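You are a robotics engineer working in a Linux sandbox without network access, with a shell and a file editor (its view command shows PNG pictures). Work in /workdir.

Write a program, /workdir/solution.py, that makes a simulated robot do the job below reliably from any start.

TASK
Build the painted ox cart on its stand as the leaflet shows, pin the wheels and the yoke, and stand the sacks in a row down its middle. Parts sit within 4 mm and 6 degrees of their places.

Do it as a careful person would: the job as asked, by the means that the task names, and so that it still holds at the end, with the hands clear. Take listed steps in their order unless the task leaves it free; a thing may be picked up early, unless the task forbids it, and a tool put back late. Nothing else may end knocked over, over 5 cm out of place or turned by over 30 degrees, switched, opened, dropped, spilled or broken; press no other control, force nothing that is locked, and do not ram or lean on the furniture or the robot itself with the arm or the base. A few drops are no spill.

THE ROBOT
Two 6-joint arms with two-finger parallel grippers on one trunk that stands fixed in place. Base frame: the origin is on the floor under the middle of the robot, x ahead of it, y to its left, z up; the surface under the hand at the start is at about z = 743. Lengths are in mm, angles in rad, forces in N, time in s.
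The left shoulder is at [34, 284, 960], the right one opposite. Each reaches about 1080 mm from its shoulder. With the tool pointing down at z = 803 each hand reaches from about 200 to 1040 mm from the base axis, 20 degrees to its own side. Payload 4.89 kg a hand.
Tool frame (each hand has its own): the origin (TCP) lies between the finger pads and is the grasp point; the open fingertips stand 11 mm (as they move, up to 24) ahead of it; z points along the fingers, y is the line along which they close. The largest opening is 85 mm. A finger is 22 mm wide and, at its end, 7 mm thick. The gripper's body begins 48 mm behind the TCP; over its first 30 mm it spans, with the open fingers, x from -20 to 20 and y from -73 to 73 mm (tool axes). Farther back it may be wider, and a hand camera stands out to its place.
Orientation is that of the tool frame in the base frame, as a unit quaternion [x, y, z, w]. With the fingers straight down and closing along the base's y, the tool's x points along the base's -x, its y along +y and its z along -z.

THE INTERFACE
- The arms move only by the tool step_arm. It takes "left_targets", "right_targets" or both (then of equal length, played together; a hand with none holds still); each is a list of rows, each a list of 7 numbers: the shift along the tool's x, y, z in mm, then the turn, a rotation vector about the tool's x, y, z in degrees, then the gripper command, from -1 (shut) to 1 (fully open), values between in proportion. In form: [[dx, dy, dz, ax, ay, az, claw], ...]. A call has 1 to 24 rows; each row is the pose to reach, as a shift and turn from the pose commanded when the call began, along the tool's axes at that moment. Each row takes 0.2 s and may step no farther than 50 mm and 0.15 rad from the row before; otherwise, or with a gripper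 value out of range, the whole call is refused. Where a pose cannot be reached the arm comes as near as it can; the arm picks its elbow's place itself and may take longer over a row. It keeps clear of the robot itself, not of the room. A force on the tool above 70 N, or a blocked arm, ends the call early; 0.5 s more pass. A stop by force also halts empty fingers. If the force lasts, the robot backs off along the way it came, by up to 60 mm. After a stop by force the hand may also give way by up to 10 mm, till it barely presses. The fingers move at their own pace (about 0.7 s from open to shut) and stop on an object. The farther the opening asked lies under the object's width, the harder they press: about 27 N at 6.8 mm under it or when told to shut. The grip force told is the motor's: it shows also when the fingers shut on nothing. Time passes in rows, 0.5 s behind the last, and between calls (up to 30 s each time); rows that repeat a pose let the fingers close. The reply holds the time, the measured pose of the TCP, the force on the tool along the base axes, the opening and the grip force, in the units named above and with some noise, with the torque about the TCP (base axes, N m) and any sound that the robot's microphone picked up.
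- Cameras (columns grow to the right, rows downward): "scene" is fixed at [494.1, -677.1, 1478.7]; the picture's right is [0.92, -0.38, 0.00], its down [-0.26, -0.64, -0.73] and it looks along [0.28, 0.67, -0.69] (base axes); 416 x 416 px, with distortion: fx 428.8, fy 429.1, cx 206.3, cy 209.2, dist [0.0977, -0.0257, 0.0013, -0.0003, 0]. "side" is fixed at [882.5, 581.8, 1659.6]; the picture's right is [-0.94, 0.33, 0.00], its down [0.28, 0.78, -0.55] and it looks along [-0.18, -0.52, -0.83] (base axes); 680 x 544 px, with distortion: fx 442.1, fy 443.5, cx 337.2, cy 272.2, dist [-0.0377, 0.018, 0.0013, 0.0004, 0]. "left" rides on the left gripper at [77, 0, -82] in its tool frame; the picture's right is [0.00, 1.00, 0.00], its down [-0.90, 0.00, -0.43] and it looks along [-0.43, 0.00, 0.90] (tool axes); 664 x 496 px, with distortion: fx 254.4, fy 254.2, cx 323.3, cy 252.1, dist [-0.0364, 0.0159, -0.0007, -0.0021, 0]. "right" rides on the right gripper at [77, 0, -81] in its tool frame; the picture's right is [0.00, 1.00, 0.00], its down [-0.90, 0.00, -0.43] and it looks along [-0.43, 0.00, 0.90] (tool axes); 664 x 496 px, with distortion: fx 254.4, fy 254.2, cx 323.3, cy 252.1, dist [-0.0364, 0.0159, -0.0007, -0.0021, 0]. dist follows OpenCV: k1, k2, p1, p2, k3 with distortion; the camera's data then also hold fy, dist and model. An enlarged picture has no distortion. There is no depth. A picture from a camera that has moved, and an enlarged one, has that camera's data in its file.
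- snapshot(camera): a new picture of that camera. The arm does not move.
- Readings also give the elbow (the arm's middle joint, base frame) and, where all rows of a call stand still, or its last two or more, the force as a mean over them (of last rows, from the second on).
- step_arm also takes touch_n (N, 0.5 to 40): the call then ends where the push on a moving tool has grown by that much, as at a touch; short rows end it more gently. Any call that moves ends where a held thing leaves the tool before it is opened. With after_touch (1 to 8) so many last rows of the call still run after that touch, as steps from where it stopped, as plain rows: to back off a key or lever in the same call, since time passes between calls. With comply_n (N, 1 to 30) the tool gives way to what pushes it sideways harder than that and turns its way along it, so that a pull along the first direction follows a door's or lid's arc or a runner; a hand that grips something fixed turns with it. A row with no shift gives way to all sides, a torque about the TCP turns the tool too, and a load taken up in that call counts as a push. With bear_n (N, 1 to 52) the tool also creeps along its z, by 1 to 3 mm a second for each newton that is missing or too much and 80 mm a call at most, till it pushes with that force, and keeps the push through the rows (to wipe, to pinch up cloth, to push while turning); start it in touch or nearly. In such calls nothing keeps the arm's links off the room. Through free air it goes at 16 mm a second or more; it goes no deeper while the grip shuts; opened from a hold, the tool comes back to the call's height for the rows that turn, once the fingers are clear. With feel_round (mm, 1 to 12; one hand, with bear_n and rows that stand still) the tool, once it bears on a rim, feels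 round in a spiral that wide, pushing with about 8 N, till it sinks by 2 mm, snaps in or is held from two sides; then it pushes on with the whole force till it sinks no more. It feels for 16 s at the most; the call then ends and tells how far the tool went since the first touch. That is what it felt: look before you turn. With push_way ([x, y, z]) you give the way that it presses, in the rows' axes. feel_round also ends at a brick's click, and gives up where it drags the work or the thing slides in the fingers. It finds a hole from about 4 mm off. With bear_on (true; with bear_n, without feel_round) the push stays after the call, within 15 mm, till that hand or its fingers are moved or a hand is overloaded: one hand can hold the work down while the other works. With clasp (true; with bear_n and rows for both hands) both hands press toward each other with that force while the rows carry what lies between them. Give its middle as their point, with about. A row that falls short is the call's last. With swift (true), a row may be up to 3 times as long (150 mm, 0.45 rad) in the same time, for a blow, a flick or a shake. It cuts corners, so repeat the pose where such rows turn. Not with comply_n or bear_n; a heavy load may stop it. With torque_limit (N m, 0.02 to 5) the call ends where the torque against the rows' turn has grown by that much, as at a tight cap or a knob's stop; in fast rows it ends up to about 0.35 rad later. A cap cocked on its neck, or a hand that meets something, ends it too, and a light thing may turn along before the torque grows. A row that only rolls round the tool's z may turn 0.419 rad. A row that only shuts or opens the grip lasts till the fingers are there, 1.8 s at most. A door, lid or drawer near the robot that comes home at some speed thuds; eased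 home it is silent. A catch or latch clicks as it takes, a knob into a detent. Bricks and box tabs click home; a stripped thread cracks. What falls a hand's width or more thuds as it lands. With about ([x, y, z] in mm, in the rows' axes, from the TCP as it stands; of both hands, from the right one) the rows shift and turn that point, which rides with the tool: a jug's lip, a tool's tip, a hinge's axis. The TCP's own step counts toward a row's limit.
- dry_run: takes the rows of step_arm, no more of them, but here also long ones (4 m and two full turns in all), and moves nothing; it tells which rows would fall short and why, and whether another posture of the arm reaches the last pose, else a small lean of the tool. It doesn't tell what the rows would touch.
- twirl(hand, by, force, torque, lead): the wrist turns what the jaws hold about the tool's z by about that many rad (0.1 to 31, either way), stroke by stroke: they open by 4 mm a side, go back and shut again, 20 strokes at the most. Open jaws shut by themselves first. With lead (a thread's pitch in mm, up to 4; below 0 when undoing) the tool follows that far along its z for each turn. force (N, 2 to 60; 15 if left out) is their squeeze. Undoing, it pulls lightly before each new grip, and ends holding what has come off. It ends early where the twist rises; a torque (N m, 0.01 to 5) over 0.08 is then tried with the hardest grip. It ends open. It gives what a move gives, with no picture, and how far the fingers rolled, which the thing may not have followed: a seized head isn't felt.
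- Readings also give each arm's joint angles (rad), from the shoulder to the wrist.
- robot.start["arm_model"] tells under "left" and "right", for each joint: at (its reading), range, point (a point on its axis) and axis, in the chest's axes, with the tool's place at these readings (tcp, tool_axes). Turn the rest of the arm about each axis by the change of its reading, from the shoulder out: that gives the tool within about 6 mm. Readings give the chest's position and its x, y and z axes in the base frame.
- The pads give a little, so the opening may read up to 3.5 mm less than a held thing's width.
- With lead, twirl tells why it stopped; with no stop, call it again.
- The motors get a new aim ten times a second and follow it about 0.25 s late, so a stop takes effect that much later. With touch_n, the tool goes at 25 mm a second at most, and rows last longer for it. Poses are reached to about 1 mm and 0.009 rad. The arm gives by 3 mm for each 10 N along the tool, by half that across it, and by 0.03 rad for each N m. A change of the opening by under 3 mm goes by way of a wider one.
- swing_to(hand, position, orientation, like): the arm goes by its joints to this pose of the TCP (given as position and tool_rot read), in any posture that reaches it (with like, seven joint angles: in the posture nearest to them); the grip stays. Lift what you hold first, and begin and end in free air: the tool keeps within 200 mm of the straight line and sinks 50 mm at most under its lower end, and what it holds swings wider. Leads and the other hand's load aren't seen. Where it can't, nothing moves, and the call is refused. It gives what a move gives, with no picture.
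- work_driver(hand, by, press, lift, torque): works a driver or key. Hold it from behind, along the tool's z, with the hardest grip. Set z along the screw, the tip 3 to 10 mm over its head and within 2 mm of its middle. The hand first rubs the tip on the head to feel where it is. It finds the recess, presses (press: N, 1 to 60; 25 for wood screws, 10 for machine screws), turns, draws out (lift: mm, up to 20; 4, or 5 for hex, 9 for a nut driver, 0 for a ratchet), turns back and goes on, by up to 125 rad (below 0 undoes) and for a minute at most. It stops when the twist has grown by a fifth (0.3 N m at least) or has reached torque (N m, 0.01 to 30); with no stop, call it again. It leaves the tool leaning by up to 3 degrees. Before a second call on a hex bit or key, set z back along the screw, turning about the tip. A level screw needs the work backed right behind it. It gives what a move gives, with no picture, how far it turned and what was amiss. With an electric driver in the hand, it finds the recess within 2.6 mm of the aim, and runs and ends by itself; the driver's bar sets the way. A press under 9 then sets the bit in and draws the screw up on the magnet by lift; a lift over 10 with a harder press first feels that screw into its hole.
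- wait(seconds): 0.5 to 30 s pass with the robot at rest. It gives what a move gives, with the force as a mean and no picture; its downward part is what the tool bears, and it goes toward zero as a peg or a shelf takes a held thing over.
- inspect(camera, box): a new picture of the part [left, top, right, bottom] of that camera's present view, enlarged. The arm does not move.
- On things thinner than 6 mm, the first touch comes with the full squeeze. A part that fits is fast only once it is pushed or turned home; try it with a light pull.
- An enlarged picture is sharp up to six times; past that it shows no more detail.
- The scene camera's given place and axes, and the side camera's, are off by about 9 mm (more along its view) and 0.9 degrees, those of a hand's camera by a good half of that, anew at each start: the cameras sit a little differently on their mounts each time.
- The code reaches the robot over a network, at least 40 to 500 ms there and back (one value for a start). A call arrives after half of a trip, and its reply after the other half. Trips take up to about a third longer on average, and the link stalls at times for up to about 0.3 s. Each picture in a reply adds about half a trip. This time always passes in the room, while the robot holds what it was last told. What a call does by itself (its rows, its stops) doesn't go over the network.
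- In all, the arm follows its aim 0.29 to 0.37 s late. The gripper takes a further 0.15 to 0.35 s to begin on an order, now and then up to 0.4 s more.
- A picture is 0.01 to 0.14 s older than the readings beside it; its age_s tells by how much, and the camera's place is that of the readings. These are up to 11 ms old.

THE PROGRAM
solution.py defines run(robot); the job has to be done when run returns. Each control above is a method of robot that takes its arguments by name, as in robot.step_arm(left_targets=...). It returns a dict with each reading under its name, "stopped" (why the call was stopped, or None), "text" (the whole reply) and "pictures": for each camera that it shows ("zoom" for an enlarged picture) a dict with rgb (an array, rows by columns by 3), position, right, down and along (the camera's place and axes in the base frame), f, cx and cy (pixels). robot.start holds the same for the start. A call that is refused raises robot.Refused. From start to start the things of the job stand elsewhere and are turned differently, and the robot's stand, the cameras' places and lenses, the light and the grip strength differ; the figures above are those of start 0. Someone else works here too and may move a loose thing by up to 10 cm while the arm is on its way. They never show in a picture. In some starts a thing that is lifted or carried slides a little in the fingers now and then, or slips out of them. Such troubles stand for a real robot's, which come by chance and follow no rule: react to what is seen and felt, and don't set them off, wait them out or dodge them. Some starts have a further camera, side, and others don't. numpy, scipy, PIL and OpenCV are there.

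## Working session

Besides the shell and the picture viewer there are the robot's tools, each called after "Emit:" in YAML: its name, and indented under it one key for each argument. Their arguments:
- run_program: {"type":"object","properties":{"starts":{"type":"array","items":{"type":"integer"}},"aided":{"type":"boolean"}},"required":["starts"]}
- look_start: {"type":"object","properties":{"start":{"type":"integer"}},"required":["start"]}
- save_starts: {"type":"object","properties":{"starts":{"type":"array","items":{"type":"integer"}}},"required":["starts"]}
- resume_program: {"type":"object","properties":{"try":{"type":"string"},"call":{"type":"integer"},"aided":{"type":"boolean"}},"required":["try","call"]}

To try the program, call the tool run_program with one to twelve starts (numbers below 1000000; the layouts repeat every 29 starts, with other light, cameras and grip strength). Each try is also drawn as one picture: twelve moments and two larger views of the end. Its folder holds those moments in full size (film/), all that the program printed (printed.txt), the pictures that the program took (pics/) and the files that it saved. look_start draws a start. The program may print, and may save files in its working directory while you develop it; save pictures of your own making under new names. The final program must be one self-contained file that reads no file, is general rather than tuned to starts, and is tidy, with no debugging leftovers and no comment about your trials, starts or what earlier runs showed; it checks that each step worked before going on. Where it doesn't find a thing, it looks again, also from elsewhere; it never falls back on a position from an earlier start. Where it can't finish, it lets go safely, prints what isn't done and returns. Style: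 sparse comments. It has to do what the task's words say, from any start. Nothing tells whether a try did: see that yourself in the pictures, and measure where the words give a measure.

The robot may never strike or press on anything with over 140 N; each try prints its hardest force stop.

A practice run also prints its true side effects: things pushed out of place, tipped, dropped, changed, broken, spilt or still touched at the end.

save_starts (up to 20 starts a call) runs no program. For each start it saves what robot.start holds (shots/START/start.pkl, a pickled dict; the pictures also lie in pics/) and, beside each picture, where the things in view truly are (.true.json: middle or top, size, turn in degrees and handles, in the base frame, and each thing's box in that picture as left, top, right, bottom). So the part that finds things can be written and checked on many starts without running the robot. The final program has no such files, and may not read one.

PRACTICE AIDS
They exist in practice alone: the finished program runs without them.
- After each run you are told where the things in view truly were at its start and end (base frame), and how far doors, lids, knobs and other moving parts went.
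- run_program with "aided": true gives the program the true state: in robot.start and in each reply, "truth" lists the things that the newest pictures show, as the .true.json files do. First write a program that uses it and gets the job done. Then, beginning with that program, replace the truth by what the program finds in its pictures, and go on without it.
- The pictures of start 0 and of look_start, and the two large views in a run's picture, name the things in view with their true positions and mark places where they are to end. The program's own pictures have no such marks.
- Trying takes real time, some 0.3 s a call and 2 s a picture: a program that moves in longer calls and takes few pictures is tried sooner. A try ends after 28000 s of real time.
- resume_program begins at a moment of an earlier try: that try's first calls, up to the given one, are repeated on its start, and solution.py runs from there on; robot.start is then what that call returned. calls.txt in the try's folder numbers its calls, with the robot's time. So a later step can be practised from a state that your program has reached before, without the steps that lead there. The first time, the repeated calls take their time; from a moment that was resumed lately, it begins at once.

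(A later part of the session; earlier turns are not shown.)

```bash
cd /workdir && ls && wc -l src/*
```

```text
__pycache__
alltruth.py
base.py
build.sh
calls.py
dev.py
devlog.py
ed.py
kin.py
mock.py
mont.py
pics
py
rp.py
runs
shots
solution.py
src
src_013
start0
summ.py
xp.py
    76 src/a_head.py
    97 src/b_mesh.py
   160 src/c_view.py
   307 src/d_parts.py
   297 src/e_arm.py
   202 src/f_seek.py
   271 src/g_cell.py
   114 src/h_plan.py
   265 src/i_build.py
   273 src/j_run.py
  2062 total
```

```bash
cd /workdir && cat src/a_*.py src/b_*.py src/c_*.py
```

```text
"""Builds the painted ox cart: stakes, gates and sides, wheels, pins, yoke and sacks."""
import collections
import functools
import itertools

import cv2
import numpy as np
from scipy import ndimage
from scipy.spatial import distance
from scipy.spatial.transform import Rotation

HANDS = ('left', 'right')
UP = np.array([0.0, 0.0, 1.0])


# ---------------------------------------------------------------- poses (4 x 4, mm)

def pose(p=(0, 0, 0), R=None):
    T = np.eye(4)
    T[:3, 3] = p
    if R is not None:
        T[:3, :3] = R
    return T


def shift(x=0.0, y=0.0, z=0.0):
    return pose((x, y, z))


def turn(axis, degrees):
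    i, j = {'x': (1, 2), 'y': (2, 0), 'z': (0, 1)}[axis]
    c, s = np.cos(np.radians(degrees)), np.sin(np.radians(degrees))
    T = np.eye(4)
    T[i, i], T[i, j], T[j, i], T[j, j] = c, -s, s, c
    return T


def inv(T):
    return pose(-T[:3, :3].T @ T[:3, 3], T[:3, :3].T)


def apply(T, P):
    return np.asarray(P, float) @ T[:3, :3].T + T[:3, 3]


def twist(v):
    """Pose from a shift in mm and a rotation vector in degrees."""
    return pose(v[:3], Rotation.from_rotvec(v[3:], degrees=True).as_matrix())


def untwist(T):
    return np.r_[T[:3, 3], Rotation.from_matrix(T[:3, :3]).as_rotvec(degrees=True)]


def apart(A, B):
    """Distance in mm and angle in degrees between two poses."""
    v = untwist(inv(A) @ B)
    return np.linalg.norm(v[:3]), np.linalg.norm(v[3:])


def moved(T, d):
    return pose(d) @ T


def unit(v):
    return v / np.maximum(np.linalg.norm(v, axis=-1, keepdims=True), 1e-12)


def angle(a, b):
    return np.degrees(np.arccos(np.clip(unit(a) @ unit(b), -1, 1)))


def heading(T):
    return np.degrees(np.arctan2(T[1, 0], T[0, 0]))


# ---------------------------------------------------------------- shapes

def rect(x0, x1, y0, y1):
    return np.array([(x0, y0), (x1, y0), (x1, y1), (x0, y1)], float)


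def circle(r, n=24, x=0.0, y=0.0):
    a = np.arange(n) * 2 * np.pi / n
    return np.c_[x + r * np.cos(a), y + r * np.sin(a)]


class Mesh:
    """Faces, which hide what is behind them, and edges, which are looked for in pictures."""

    def __init__(self):
        self.tris, self.normals = np.zeros((0, 3, 3)), np.zeros((0, 3))
        self.edges, self.colours = np.zeros((0, 4, 3)), np.zeros(0, int)

    def add(self, tris, normals, edges, colour, T):
        T = np.eye(4) if T is None else T
        R = T[:3, :3]
        tris = np.reshape(tris, (-1, 3, 3))
        self.tris = np.concatenate([self.tris, apply(T, tris)])
        self.normals = np.concatenate([self.normals, np.reshape(normals, (-1, 3)) @ R.T])
        edges = np.reshape(edges, (-1, 4, 3))
        edges = np.concatenate([apply(T, edges[:, :2]), edges[:, 2:] @ R.T], 1)
        self.edges = np.concatenate([self.edges, edges])
        self.colours = np.concatenate([self.colours, np.broadcast_to(colour, len(edges))])
        corners = np.concatenate([self.tris.reshape(-1, 3), self.edges[:, 0]])
        self.low, self.high = corners.min(0), corners.max(0)
        self.middle, self.radius = (self.low + self.high) / 2, np.linalg.norm(self.high - self.low) / 2
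        return self

    def join(self, other, T=None):
        return self.add(other.tris, other.normals, other.edges, other.colours, T)

    def loft(self, rings, colour, T=None, plain=False):
        """Solid through (outline, z) rings from the bottom up; outlines run anticlockwise."""
        P = np.array([np.c_[ring, np.full(len(ring), z)] for ring, z in rings])
        Q = np.roll(P, -1, 1)
        sides = unit(np.cross(Q[1:] - P[:-1], P[1:] - Q[:-1]))
        n = P.shape[1]
        around = np.concatenate([np.tile(-UP, (1, n, 1)), sides, np.tile(UP, (1, n, 1))])
        edges = np.concatenate([np.stack([P, Q, around[:-1], around[1:]], 2),
                                np.stack([P[:-1], P[1:], sides, np.roll(sides, 1, 1)], 2)])
        tris = [np.stack([P[:-1], Q[:-1], Q[1:]], 2), np.stack([P[:-1], Q[1:], P[1:]], 2)]
        normals = [sides, sides]
        for ring, normal in ((P[0, ::-1], -UP), (P[-1], UP)):
            tris.append(np.stack([np.tile(ring[0], (n - 2, 1)), ring[1:-1], ring[2:]], 1))
            normals.append(np.tile(normal, (n - 2, 1)))
        return self.add(np.concatenate([t.reshape(-1, 3, 3) for t in tris]),
                        np.concatenate([v.reshape(-1, 3) for v in normals]),
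                        [] if plain else edges, colour, T)

    def prism(self, outline, z0, z1, colour, T=None, plain=False):
        return self.loft([(outline, z0), (outline, z1)], colour, T, plain)

    def box(self, x0, x1, y0, y1, z0, z1, colour, T=None, plain=False):
        return self.prism(rect(x0, x1, y0, y1), z0, z1, colour, T, plain)

    def lathe(self, profile, colour, T=None, n=24):
        return self.loft([(circle(r, n), z) for r, z in profile], colour, T)

    def mark(self, path, z, colour, T=None):
        """A path on a face that looks along +z."""
        P = np.c_[path, np.full(len(path), z)]
        inward = unit(np.cross(UP, P[1:] - P[:-1]))
        return self.add([], [], np.stack([P[:-1], P[1:], np.tile(UP, (len(inward), 1)), inward], 1), colour, T)

    def hole(self, ring, z, T=None):
        return self.mark(np.r_[ring, ring[:1]], z, HOLE, T)

    def hides(self, T, eye, points, slack=0.6):
        """Which of the points the solid at T covers, seen from eye."""
        back = inv(T)
        eye = apply(back, eye)
        rays = apply(back, points) - eye
        far = np.linalg.norm(rays, axis=1)
        rays /= far[:, None]
        out = np.zeros(len(points), bool)
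        near = np.linalg.norm(np.cross(rays, self.middle - eye), axis=1) < self.radius
        a, b, c = (self.tris - eye).transpose(1, 0, 2)
        depth = (a * self.normals).sum(1)
        front = depth < 0
        if not (near.any() and front.any()):
            return out
        a, b, c, depth, normals = a[front], b[front], c[front], depth[front], self.normals[front]
        rays = rays[near]
        s = [rays @ np.cross(u, v).T for u, v in ((a, b), (b, c), (c, a))]
        facing = rays @ normals.T
        before = (facing < 0) & (facing * far[near, None] < depth - slack * np.abs(facing) - 0.02)
        # Fans over a hollow outline cancel by their winding.
        winding = ((s[0] < 0) & (s[1] < 0) & (s[2] < 0)).astype(int) - ((s[0] > 0) & (s[1] > 0) & (s[2] > 0))
        out[near] = (winding * before).sum(1) > 0
        return out


# ---------------------------------------------------------------- pictures

PLAIN, HOLE, LINE, ORANGE, YELLOW, RED, BLUE, GREEN, BRASS, TAN, JUTE, PAINTED, PAPER = range(13)
# hue from, hue to, least saturation, most saturation, least brightness
TINTS = {ORANGE: (2, 24, 0.42, 2, 60), YELLOW: (36, 56, 0.5, 2, 35), RED: (-20, 15, 0.4, 2, 25),
         BLUE: (205, 235, 0.33, 2, 25), GREEN: (110, 175, 0.22, 2, 20), BRASS: (33, 52, 0.43, 2, 30),
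         TAN: (20, 37, 0.18, 0.62, 30), JUTE: (26, 42, 0.2, 0.56, 30), PAPER: (20, 60, 0.06, 0.36, 70)}
NOMINAL_MOUNT = pose((77, 0, -81.5), (turn('y', -25.45) @ turn('z', 90))[:3, :3])


class View:
    """A picture without distortion, with the camera's given pose."""

    def __init__(self, picture, camera):
        rgb = np.ascontiguousarray(picture['rgb'])
        self.f, self.centre = float(picture['f']), np.array([picture['cx'], picture['cy']], float)
        self.size = np.array(rgb.shape[1::-1])
        if picture.get('dist') is not None:
            K = np.array([[self.f, 0, self.centre[0]], [0, picture.get('fy', self.f), self.centre[1]], [0, 0, 1]])
            square = K.copy()
            square[1, 1] = self.f
            maps = cv2.initUndistortRectifyMap(K, np.array(picture['dist'], float), None, square,
                                               tuple(self.size), cv2.CV_32FC1)
            rgb = cv2.remap(rgb, *maps, cv2.INTER_CUBIC, borderMode=cv2.BORDER_REPLICATE)
        self.rgb = rgb.astype(np.float32)
        axes = np.c_[picture['right'], picture['down'], picture['along']]
        self.given = pose(picture['position'], Rotation.from_matrix(axes).as_matrix())
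        self.camera = camera
        self.blockers = []
        self.maps = {}

    @property
    def pose(self):
        return self.camera.offset @ self.given @ self.camera.error

    def pixels(self, local):
        return self.centre + self.f * local[..., :2] / np.maximum(local[..., 2:], 1.0)

    def project(self, P):
        return self.pixels(apply(inv(self.pose), P))

    def inside(self, uv, margin=0):
        return np.all((uv > margin) & (uv < self.size - 1 - margin), -1)

    def on_level(self, uv, z):
        """Where the rays through these pixels meet the level z."""
        uv = np.asarray(uv, float)
        T = self.pose
        rays = np.concatenate([(uv - self.centre) / self.f, np.ones(uv.shape[:-1] + (1,))], -1) @ T[:3, :3].T
        return T[:3, 3] + rays * (z - T[2, 3]) / np.minimum(rays[..., 2:], -1e-3)

    def tint(self, colour):
        """How much each pixel has this colour, from 0 to 1."""
        if not self.maps:
            smooth = cv2.GaussianBlur(self.rgb, (0, 0), 0.8) / self.camera.white
            hue, self.maps['sat'], self.maps['value'] = cv2.split(cv2.cvtColor(smooth, cv2.COLOR_RGB2HSV))
            self.maps['hue'] = (hue + 90) % 360 - 90
        if colour not in self.maps:
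            hue, sat, value = (self.maps[k] for k in ('hue', 'sat', 'value'))
            if colour == PAINTED:
                level = np.max([self.tint(c) for c in (RED, YELLOW, GREEN, BLUE)], 0)
            else:
                h0, h1, s0, s1, v0 = TINTS[colour]
                level = (ramp(np.minimum(hue - h0, h1 - hue), 6) * ramp(np.minimum(sat - s0, s1 - sat), 0.14)
                         * ramp(value - v0, 20))
            self.maps[colour] = level.astype(np.float32)
        return self.maps[colour]

    def sees(self, P, solids=()):
        seen = self.inside(self.project(P), 3) & (apply(inv(self.pose), P)[:, 2] > 20)
        seen[seen] = in_sight(self.pose[:3, 3], P[seen], [*solids, *self.blockers])
        return seen


def in_sight(eye, P, solids):
    """Which of the points none of the (mesh, pose) solids hides from eye."""
    seen = np.ones(len(P), bool)
    if len(P) and solids:
        middles = np.array([T[:3, :3] @ mesh.middle + T[:3, 3] for mesh, T in solids]) - eye
        along = np.clip(middles @ unit(P - eye).T, 0, np.linalg.norm(P - eye, axis=1))
        gaps = (middles ** 2).sum(1) - (2 * along * (middles @ unit(P - eye).T) - along ** 2).max(1)
        for (mesh, T), gap in zip(solids, gaps):
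            if gap < mesh.radius ** 2 and seen.any():
                seen[seen] = ~mesh.hides(T, eye, P[seen])
    return seen


def ramp(x, width):
    return np.clip(0.5 + x / width, 0, 1)


def sample(image, uv):
    uv = uv.astype(np.float32)
    return cv2.remap(image, uv[..., 0], uv[..., 1], cv2.INTER_LINEAR, borderMode=cv2.BORDER_REPLICATE)


def outline(view, mesh, T, solids=(), spacing=7.0):
    """Points on the mesh's visible edges: their places on the mesh, pixels, outward normals and colours."""
    to_camera = inv(view.pose) @ T
    eye = inv(to_camera)[:3, 3]
    a, b, n1, n2 = mesh.edges.transpose(1, 0, 2)
    ray = unit(eye - (a + b) / 2)
    f1, f2 = (ray * n1).sum(1), (ray * n2).sum(1)
    rim = (f1 > 0) != (f2 > 0)
    crease = (np.minimum(f1, f2) > 0.08) & ((n1 * n2).sum(1) < 0.75)
    mark = np.isin(mesh.colours, (HOLE, LINE))
    keep = np.where(mark, f1 > 0.1, rim | crease)
    keep &= (mesh.colours != LINE) | (f1 * view.f > 0.7 * np.linalg.norm(eye))
    keep &= (apply(to_camera, a)[:, 2] > 20) & (apply(to_camera, b)[:, 2] > 20)
    a, b, out = a[keep], b[keep], (n1 + n2)[keep]
    colours = np.where(rim | mark, mesh.colours, PLAIN)[keep]
    ua, ub = view.pixels(apply(to_camera, a)), view.pixels(apply(to_camera, b))
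    length = np.minimum(np.linalg.norm(ub - ua, axis=1), 1500)
    ends = np.cumsum(length)
    at = np.arange(spacing / 2, ends[-1] if len(ends) else 0, spacing)
    i = np.searchsorted(ends, at)
    corner = np.minimum(3.0 / length[i], 0.5)
    share = np.clip(1 - (ends[i] - at) / length[i], corner, 1 - corner)
    za, zb = apply(to_camera, a)[i, 2], apply(to_camera, b)[i, 2]
    share = (share * za / (share * za + (1 - share) * zb))[:, None]
    P = a[i] + share * (b[i] - a[i])
    uv = view.pixels(apply(to_camera, P))
    normal = unit(ub - ua)[i] @ np.array([[0, 1.0], [-1, 0]])
    outward = view.pixels(apply(to_camera, P + 0.2 * out[i])) - uv
    normal[(normal * outward).sum(1) < 0] *= -1
    seen = view.sees(apply(T, P), [(mesh, T), *solids])
    return P[seen], uv[seen], normal[seen], colours[i][seen]


def find_edges(view, uv, normal, colours, reach):
    """How far along each normal the edge lies in the picture, in pixels, and how clear it is."""
    step = max(0.5, reach / 10)
    half = np.ceil(2 * reach / step + max(3, 6 / step))
    s = step * np.arange(-half, half + 1)
    line = uv[:, None] + s[None, :, None] * normal[:, None]
    side = 1.5 * normal[:, None, ::-1] * [1, -1]
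    rgb = sum(sample(view.rgb, line + k * side) for k in (-1, 0, 1)) / 3
    rgb = np.sqrt(rgb + 10) * 20
    drawn = colours == LINE
    bare = ndimage.grey_opening(rgb, (1, int(max(3, 9 / step)), 1)) if drawn.any() else rgb
    contrast = np.linalg.norm(ndimage.gaussian_filter1d(bare, 1.4, axis=1, order=1), axis=2) * 3.5
    contrast[drawn] = ndimage.gaussian_filter1d((rgb - bare)[drawn, :, 1], max(1.4, 1.5 / step), axis=1) * 1.5
    response = contrast / (contrast + 30)
    for colour in set(colours) & set(TINTS):
        k = colours == colour
        level = sample(view.tint(colour), line[k])
        width = max(2, int(round(2.5 / step)))
        inner = ndimage.uniform_filter1d(level, width, axis=1)
        inner, outer = np.roll(inner, width, 1), np.roll(inner, -width, 1)
        response[k] *= 0.3 + 0.7 * np.clip(1.3 * (inner - outer), 0, 1) + 0.15 * inner
    response[colours == PLAIN] *= 0.6
    peak = (contrast >= np.roll(contrast, 1, 1)) & (contrast > np.roll(contrast, -1, 1)) & (contrast > 5)
    score = response * peak * np.exp(-0.5 * (s / reach) ** 2) * view.inside(line, 1) * (np.abs(s) <= 2 * reach)
    j = np.clip(score.argmax(1), 1, len(s) - 2)
    i = np.arange(len(j))
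    a, b, c = contrast[i, j - 1], contrast[i, j], contrast[i, j + 1]
    offset = s[j] + step * np.clip(0.5 * (a - c) / np.minimum(a - 2 * b + c, -1e-6), -1, 1)
    return offset, response[i, j] * (score[i, j] > 0)
```

```bash
cd /workdir && cat src/d_*.py
```

```text
# ---------------------------------------------------------------- the parts
# The cart's frame lies on the middle of the bed, with x away from the tongue. A part's z is the way
# in which it comes out of its place on the cart.

TABLE, BED_HEIGHT, RACK_HEIGHT, PLATE_HEIGHT = 743.0, 120.0, 32.0, 14.0
AXLE_Z, WHEEL_Y, PIN_Y, YOKE_X, TONGUE_Z = -35.0, 62.5, 96.0, -180.0, -22.0
UPRIGHT = turn('x', 90)
SAME = np.eye(4)
QUARTER_TURNS = Rotation.create_group('O').as_matrix()


def turns(n):
    return [turn('z', 360 * k / n) for k in range(n)]


def block(x0, x1, y0, y1, z0, z1, T=SAME, round_=False):
    middle = T @ shift((x0 + x1) / 2, (y0 + y1) / 2, (z0 + z1) / 2)
    return middle, np.array([x1 - x0, y1 - y0, z1 - z0]) / 2, round_


def drum(r, z0, z1, T=SAME):
    return block(-r, r, -r, r, z0, z1, T, True)


def fill(blocks, gap, inset=0.0):
    """A grid of points through the blocks."""
    points = []
    for T, half, round_ in blocks:
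        half = np.maximum(half - inset, 0)
        P = np.array(list(itertools.product(*(np.linspace(-h, h, int(np.ceil(2 * h / gap)) + 1) for h in half))))
        if round_:
            P[:, :2] *= np.minimum(1, half[0] / np.maximum(np.hypot(P[:, :1], P[:, 1:2]), 1e-6))
        points.append(apply(T, P))
    return np.concatenate(points)


def depth_in(blocks, P):
    """Signed distance of each point from the blocks, below zero inside."""
    poses, half, round_ = (np.array(k) for k in zip(*blocks))
    return signed_distance(poses, half, round_, P).min(0)


def signed_distance(poses, half, round_, P):
    local = np.abs((P[None] - poses[:, None, :3, 3]) @ poses[:, :3, :3])
    local[round_, :, 0] = np.hypot(local[round_, :, 0], local[round_, :, 1])
    local[round_, :, 1] = -1e3
    d = local - half[:, None]
    out = np.maximum(d, 0)
    return np.sqrt((out * out).sum(2)) + np.minimum(d.max(2), 0)


def finger_reach(width):
    """How far the fingertips stand ahead of the TCP."""
    return np.sqrt(57.5 ** 2 - (width / 2 - 5.7) ** 2) - 33


class Grasp:
    """The tool in a part's frame: it closes along y on the frame's origin, which lies depth behind the fingertips.

    span is what the open fingers have to clear. Where that is more than the width, the part turns as
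    they close: settled is then the tool's pose afterwards, and the hold is too unsure for mounting.
    """

    def __init__(self, frame, tilt, width, depth, across=0.0, cost=0.0, span=0.0):
        self.T = self.settled = frame @ turn('y', 180 + tilt) @ shift(across, 0, depth - finger_reach(width))
        self.width, self.span, self.cost, self.mounts = width, max(span, width), cost, span <= width


def both_ways(values):
    return sorted({side * value for value in values for side in (1, -1)})


def top_grasps(frame, width, depth, tilts, cost=0.0):
    return [Grasp(frame, tilt, width, depth, 0, cost + abs(tilt) / 30) for tilt in both_ways(tilts)]


def floor_grasps(frame, width, room, tilts, cost=0.0, span=0.0, best=0.0):
    """Grasps whose fingers end room below the frame's origin."""
    grasps = []
    for tilt in tilts:
        s, c = np.sin(np.radians(abs(tilt))), np.cos(np.radians(tilt))
        edge = min(11.0, room / max(2 * s, 1e-6))
        grasps.append(Grasp(frame, tilt, width, (room - edge * s) / c, np.sign(tilt) * (11 - edge),
                            cost + abs(tilt - best) / 30, span))
    return grasps


def low_grasps(frame, width, room, leans, cost=0.0, span=0.0):
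    """Grasps on a lying part, leaning toward its top."""
    return [grasp for side in (1, -1) for grasp in floor_grasps(
        frame @ turn('y', 90 * side), width, room, [-side * lean for lean in leans], cost, span, -45 * side)]


class Kind:
    """What is known of a kind of thing.

    rests are its poses on a flat support, same the turns that leave it as it is, feet the points that go
    in first, travel how far they slide in, and drops how far above its place it may be let go.
    """

    def __init__(self, name, colour, mesh, blocks, rests, painted=None, same=(SAME,), grasps=(),
                 travel=0.0, feet=((0, 0, 0),), drops=(0,)):
        self.name, self.colour, self.mesh, self.blocks = name, colour, mesh, blocks
        self.rests, self.same, self.travel, self.feet, self.drops = rests, same, travel, np.array(feet, float), drops
        self.grasps = sorted(grasps, key=lambda grasp: grasp.cost)
        self.round = len(same) > 4
        self.corners = fill([block(*np.c_[mesh.low, mesh.high].ravel())], 1e4)
        painted = painted or blocks
        self.size = size = np.prod(painted[0][1]) ** (1 / 3)
        chance = np.random.default_rng(0)
        self.body = chance.permutation(fill(painted, size / 2, 1.5))[:60]
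        margin = 4 + size / 10
        around = fill(painted, size / 2, -margin)
        self.around = chance.permutation(around[depth_in(painted, around) > 0.9 * margin])[:60]
        self.centre = painted[0][0][:3, 3]

    def apart(self, A, B):
        """Distance in mm and angle in degrees between two poses, but for turns that make no difference."""
        turned = angle(A[:3, 2], B[:3, 2]) if self.round else min(apart(A @ S, B)[1] for S in self.same)
        return np.linalg.norm(apply(A, self.centre) - apply(B, self.centre)), turned

    def squared(self, T):
        """The same pose, with a round part's y level."""
        if not self.round or abs(T[2, 2]) > 0.995:
            return T
        y = unit(np.cross(T[:3, 2], UP))
        return pose(T[:3, 3], np.c_[np.cross(y, T[:3, 2]), y, T[:3, 2]])

    def twins(self):
        """Turns after which the part fills much the same room, and so may be mistaken for itself."""
        extent, middle, twins = self.mesh.high - self.mesh.low, pose(self.mesh.middle), [SAME]
        for R in QUARTER_TURNS:
            T = middle @ pose(R=R) @ inv(middle)
            if np.abs(np.abs(R) @ extent - extent).max() < extent.max() / 4 and all(self.apart(T, S)[1] > 45 for S in twins):
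                twins.append(T)
        return twins[1:]

    def balls(self):
        balls = []
        for b in self.blocks:
            thin = max(b[1].min(), 2.0)
            P = np.unique(fill([b], max(1.6 * thin, 9), thin).round(2), axis=0)
            balls.append(np.c_[P, np.full(len(P), 1.15 * thin)])
        return np.concatenate(balls)


def stand_kind():
    mesh = Mesh().box(-83, 83, -61, 61, -22, 0, ORANGE).box(-200, -83, -9, 9, -40, -22, ORANGE)
    for x, y in itertools.product((-70, 70), (-48, 48)):
        mesh.hole(rect(x - 6.3, x + 6.3, y - 6.3, y + 6.3), 0)
    for x in (YOKE_X - 12, YOKE_X + 12):
        mesh.box(x - 2.25, x + 2.25, -9, 9, -22, -17.5, PLAIN)
    mesh.hole(circle(2.65, 12, YOKE_X), TONGUE_Z).box(-12, 12, -61, 61, -48, -22, GREEN)
    for side in (1, -1):
        mesh.lathe([(6, 61), (6, 106), (4, 109)], PLAIN, shift(z=AXLE_Z) @ turn('x', -90 * side))
        mesh.hole(circle(2.5, 12, 0, side * PIN_Y), AXLE_Z + 5.75)
    mesh.box(-195, 90, -105, 105, -120, -106, PLAIN)
    mesh.box(-20, 20, -20, 20, -106, -48, PLAIN, plain=True).box(-146, -134, -6, 6, -106, -40, PLAIN, plain=True)
    painted = [block(-83, 83, -61, 61, -22, 0), block(-200, -83, -9, 9, -40, -22)]
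    blocks = painted + [block(-195, 90, -105, 105, -120, -106), block(-12, 12, -61, 61, -48, -22),
                        drum(6, -109, 109, shift(z=AXLE_Z) @ UPRIGHT), block(-194, -166, -9, 9, -22, -17.5),
                        block(-20, 20, -20, 20, -106, -48), block(-146, -134, -6, 6, -106, -40)]
    grasps = [Grasp(shift(-150, 0, -30) @ T, tilt, 18, 8, 0, abs(tilt) / 30, 22) for T in turns(2) for tilt in (0, 25, -25)]
    return Kind('stand', ORANGE, mesh, blocks, [shift(z=BED_HEIGHT)], painted, grasps=grasps)


def rack_kind():
    mesh = Mesh().box(-25, 225, -95, 95, -RACK_HEIGHT, 0, TAN)
    return Kind('rack', TAN, mesh, [block(-25, 225, -95, 95, -RACK_HEIGHT, 0)], [shift(z=RACK_HEIGHT)])


def leaflet_kind():
    lean = turn('y', 28.7)
    blocks = [block(0, 4, -210, 210, 0, 320, lean), block(20, 190, -210, 210, 0, 30)]
    kind = Kind('leaflet', PAPER, Mesh().box(0, 2, -210, 210, 0, 320, PAPER, lean), blocks, [SAME], blocks[:1])
    rim = lambda d: apply(lean, [(0, y, z) for y in np.linspace(-210 - d, 210 + d, 15) for z in np.linspace(-d, 200, 9)
                                 if z == -d or abs(y) > 209 + d])
    kind.body, kind.around = rim(-8), rim(10)
    return kind


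def stake_kind():
    """The grooves face along x and y."""
    s, w, d = 9.95, 3.6, 5.2
    ring = np.array([(-s, -s), (s, -s), (s, -w), (d, -w), (d, w), (s, w), (s, s), (w, s), (w, d), (-w, d), (-w, s), (-s, s)])
    mesh = Mesh().prism(ring, 0, 70, YELLOW)
    mesh.loft([(rect(-h, h, -h, h), z) for h, z in ((4.2, -17.3), (6, -14.8), (6, 0))], PLAIN)
    blocks = [block(-10, 10, -10, 10, 0, 70), block(-6, 6, -6, 6, -17.3, 0)]
    rests = [shift(z=10) @ turn('y', 90) @ T for T in turns(4)] + [shift(z=70) @ turn('y', 180)]
    grasps = []
    for T in turns(4):
        grasps += top_grasps(shift(z=56) @ T, 20, 15, (0, 15, 30, 45))
        for z, leans, cost in ((55, (0, 30, 45, 60), 3), (35, (-45, -20, 0, 25, 50), 4), (14, (-50, -25, 0), 4)):
            grasps += low_grasps(shift(z=z) @ T, 20, 8.5, leans, cost)
    return Kind('stake', YELLOW, mesh, blocks, rests, blocks[:1], grasps=grasps, travel=17.3, feet=[(0, 0, -17.3)])


def panel_kind(name, colour, half, low, high):
    x = np.linspace(1, -1, 13)
    ring = np.r_[[(-half, 3), (2 - half, 0), (half - 2, 0), (half, 3)], np.c_[x * half, high - (high - low) * x * x]]
    mesh = Mesh().prism(ring, -2.95, 2.95, colour, UPRIGHT)
    for T in turns(2):
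        mesh.mark(np.roll(rect(3.7 - half, half - 3.7, 3.65, low), 1, 0), 2.95, LINE, T @ UPRIGHT)
    blocks = [block(-half, half, -3, 3, 0, low), block(-0.7 * half, 0.7 * half, -3, 3, low, high)]
    top = lambda x: high - (high - low) * (x / half) ** 2
    grasps = top_grasps(shift(z=high - 13), 6, 14, (0, 15, 30))
    for side in (1, -1):
        grasps += [Grasp(shift(-side * aside, 0, high - 11), side * tilt, 6, 12, 0, tilt / 30) for tilt, aside in ((45, 11), (54, 19))]
        for x, z, way in ((half / 2, top(half / 2) - 9, 10), (half - 18, low - 10, 50), (half - 9, low / 2, 90),
                          (half - 12, 12, 135), (half / 3, 9, 180)):
            grasps += top_grasps(shift(side * x, 0, z) @ turn('y', side * way), 6, 9, (0, 30), 4)
    for x, T in itertools.product(both_ways([0, 15] + [34] * (half > 50)), turns(2)):
        width = top(max(abs(x) - 11, 0))
        grasps += floor_grasps(shift(x, 0, width / 2) @ turn('x', 90) @ T, width, 2, both_ways((0, 20, 40)), 4 + abs(x) / 40)
    return Kind(name, colour, mesh, blocks, [shift(z=3) @ turn('x', -90)], same=turns(2), grasps=grasps, travel=70,
                feet=[(half - 3, 0, 0), (3 - half, 0, 0)])


def wheel_kind():
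    """It is held by its hub, since there is no room for a finger between the wheel and the cart."""
    mesh = Mesh().lathe([(64.9, 0), (64.9, 9.6)], PLAIN, n=48).lathe([(14, 9.6), (14, 24)], BLUE)
    mesh.hole(circle(6.5, 20), 24).hole(circle(6.5, 20), 0, turn('x', 180))
    blocks = [drum(65, 0, 10), drum(14, 10, 24)]
    grasps = []
    for tilt in both_ways((0, 20, 35, 50)):
        s, c = np.sin(np.radians(abs(tilt))), np.cos(np.radians(tilt))
        edge = 11.0 if tilt == 0 else 6.5 * s + 2
        grasps.append(Grasp(shift(z=18), tilt, 28, (6.5 - edge * s) / c, np.sign(tilt) * (11 - edge), abs(abs(tilt) - 20) / 30))
    rim = lambda z: shift(65, 0, z) @ turn('y', 90) @ turn('z', 90)
    for T in turns(2):
        grasps += top_grasps(rim(4.8) @ shift(z=-8) @ T, 9.6, 10, (0, 30), 4)
        # A wheel that lies on its hub is scooped up by the rim.
        for slope, depth, span in ((20, 12, 15), (33, 10, 18), (45, 9.5, 23)):
            grasps.append(Grasp(rim(9.6) @ turn('x', -slope) @ shift(y=span / 2) @ T, 0, 9.6, depth, 0, 3 + slope / 12, span))
            grasps[-1].settled = Grasp(rim(4.8) @ T, 0, 9.6, depth).T
    return Kind('wheel', PAINTED, mesh, blocks, [SAME, shift(z=24) @ turn('y', 180)], blocks[:1], turns(24), grasps, 109 - WHEEL_Y)


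def pin_kind():
    mesh = Mesh().lathe([(1.1, -26), (2.2, -23), (2.2, 0)], BRASS, n=16).lathe([(6.05, 0), (6.05, 14), (4, 17)], BRASS)
    blocks = [drum(6, 0, 17), drum(2.2, -26, 0)]
    head = shift(z=8)
    grasps = top_grasps(head, 12, 6.5, (0,)) + [Grasp(head, tilt, 12, 5, -3 * np.sign(tilt), abs(tilt) / 30) for tilt in both_ways((15, 30))]
    grasps += low_grasps(head, 12, 5, (-55, -45, -35, -20, 0, 20, 35, 45, 55), 2)
    for askew, span in ((14, 16), (27, 22), (40, 32)):
        for a in both_ways([askew]):
            grasps += low_grasps(head @ turn('x', a), 12, 5, both_ways((0, 20, 35, 45)), 2 + askew / 8, span)
    for a, width, leans, cost in ((90, 42, (0, 20, 35, 50), 5), (70, 40, (0, 20), 9), (110, 40, (0, 20), 9)):
        grasps += low_grasps(shift(z=-4.5) @ turn('x', a), width, 5, leans, cost, 43)
    return Kind('pin', BRASS, mesh, blocks, [shift(z=6) @ turn('y', 90), shift(z=17) @ turn('y', 180)],
                same=turns(24), grasps=grasps, travel=26, feet=[(0, 0, -26)], drops=(0, 5, 10))


def yoke_kind():
    a = np.linspace(0, np.pi, 9)
    half = np.r_[[(9.6, 5.2), (9.6, 0)], np.c_[43 - 20 * np.cos(a), 12.7 * np.sin(a)],
                 [(76, 0), (78.5, 14.3), (71.5, 17.6), (46.4, 25.5), (38, 25.1), (9.6, 17)]]
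    mesh = Mesh().prism(np.r_[half, half[::-1] * [-1, 1]], -9.05, 9.05, GREEN, UPRIGHT).hole(circle(2.6, 12), 17)
    painted = [block(-78, 78, -9, 9, 10, 18), block(-58, -26, -9, 9, 14, 25), block(26, 58, -9, 9, 14, 25)]
    blocks = [block(-78.5, 78.5, -9, 9, 0, 17.5), block(-64, -18, -9, 9, 17, 25.5), block(18, 64, -9, 9, 17, 25.5)]
    rests = [SAME, shift(z=9) @ turn('x', -90), shift(z=25.5) @ turn('x', 180)]
    grasps, tilts = [], both_ways((0, 25, 50))
    for x in (-23, 23):
        grasps += top_grasps(shift(x, 0, 12), 18, 9, (0,)) + top_grasps(shift(x, 0, 13), 18, 6, (15, 30))
    for x, z in ((-66, 13), (-43, 19), (-16, 10), (16, 10), (43, 19), (66, 13)):
        grasps += floor_grasps(shift(x, 0, z), 18, 9, tilts, 3 + abs(x) / 30)
        grasps += floor_grasps(shift(x, 0, z) @ turn('x', 180), 18, min(24 - z, 9), tilts, 4 + abs(x) / 30)
    for (x, z, width), T in itertools.product(((-43, 18, 15), (0, 8.7, 17.4), (43, 18, 15)), turns(2)):
        grasps += floor_grasps(shift(x, 0, z) @ turn('x', 90) @ T, width, 7.5, tilts, 4.5)
    return Kind('yoke', GREEN, mesh, blocks, rests, painted, turns(2), grasps, 5.2, [(9.6, 0, 0), (-9.6, 0, 0)])


def sack_kind():
    mesh = Mesh().lathe([(15, 0), (20, 7), (20, 52.5), (18.5, 57.7), (7, 69), (10.5, 82)], JUTE)
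    blocks = [drum(20, 0, 60), drum(11, 60, 82)]
    grasps = top_grasps(shift(z=44), 40, 11, (0, 15, 30)) + low_grasps(shift(z=36), 40, 12, (-45, -20, 0, 15, 30, 45, 60), 3)
    return Kind('sack', JUTE, mesh, blocks, [SAME, shift(z=20) @ turn('y', 90)], [drum(20, 0, 58), drum(8, 58, 82)],
                turns(24), grasps, 70)


STAND, RACK, LEAFLET, STAKE, WHEEL, PIN, YOKE, SACK = (make() for make in (
    stand_kind, rack_kind, leaflet_kind, stake_kind, wheel_kind, pin_kind, yoke_kind, sack_kind))
GATE, SIDE = panel_kind('gate', BLUE, 42.45, 55.9, 65.9), panel_kind('side', RED, 64.5, 49.5, 60)


def rack_load(side):
    """What the left (1) or the right (-1) rack holds."""
    return [(GATE, shift(52, 0, -14) @ turn('z', 90)), (SIDE, shift(150, -45 * side, -14)),
            (WHEEL, shift(151.5, 45 * side, 41) @ turn('z', 90 * side) @ turn('y', 90)),
            *((STAKE, shift(0, y, 0) @ turn('z', -90 * side)) for y in (-75, 75))]


def leaflet_steps():
    """The places on the cart, step by step as the leaflet has them."""
    corners = ((-70, -48, 0), (70, -48, 90), (70, 48, 180), (-70, 48, 270))
    return [('stake', STAKE, [shift(x, y) @ turn('z', yaw) for x, y, yaw in corners]),
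            ('gate', GATE, [shift(x) @ turn('z', 90) for x in (-70, 70)]),
            ('side', SIDE, [shift(0, y) for y in (-48, 48)]),
            ('wheel', WHEEL, [shift(0, s * WHEEL_Y, AXLE_Z) @ turn('z', 90 * s) @ turn('y', 90) for s in (-1, 1)]),
            ('wheel pin', PIN, [shift(0, s * PIN_Y, AXLE_Z + 6) for s in (-1, 1)]),
            ('yoke', YOKE, [shift(YOKE_X, 0, TONGUE_Z - 5.2) @ turn('z', 90)]),
            ('yoke pin', PIN, [shift(YOKE_X, 0, TONGUE_Z + 11.8)]),
            ('sack', SACK, [shift(x) for x in (42.5, 0, -42.5)])]
```

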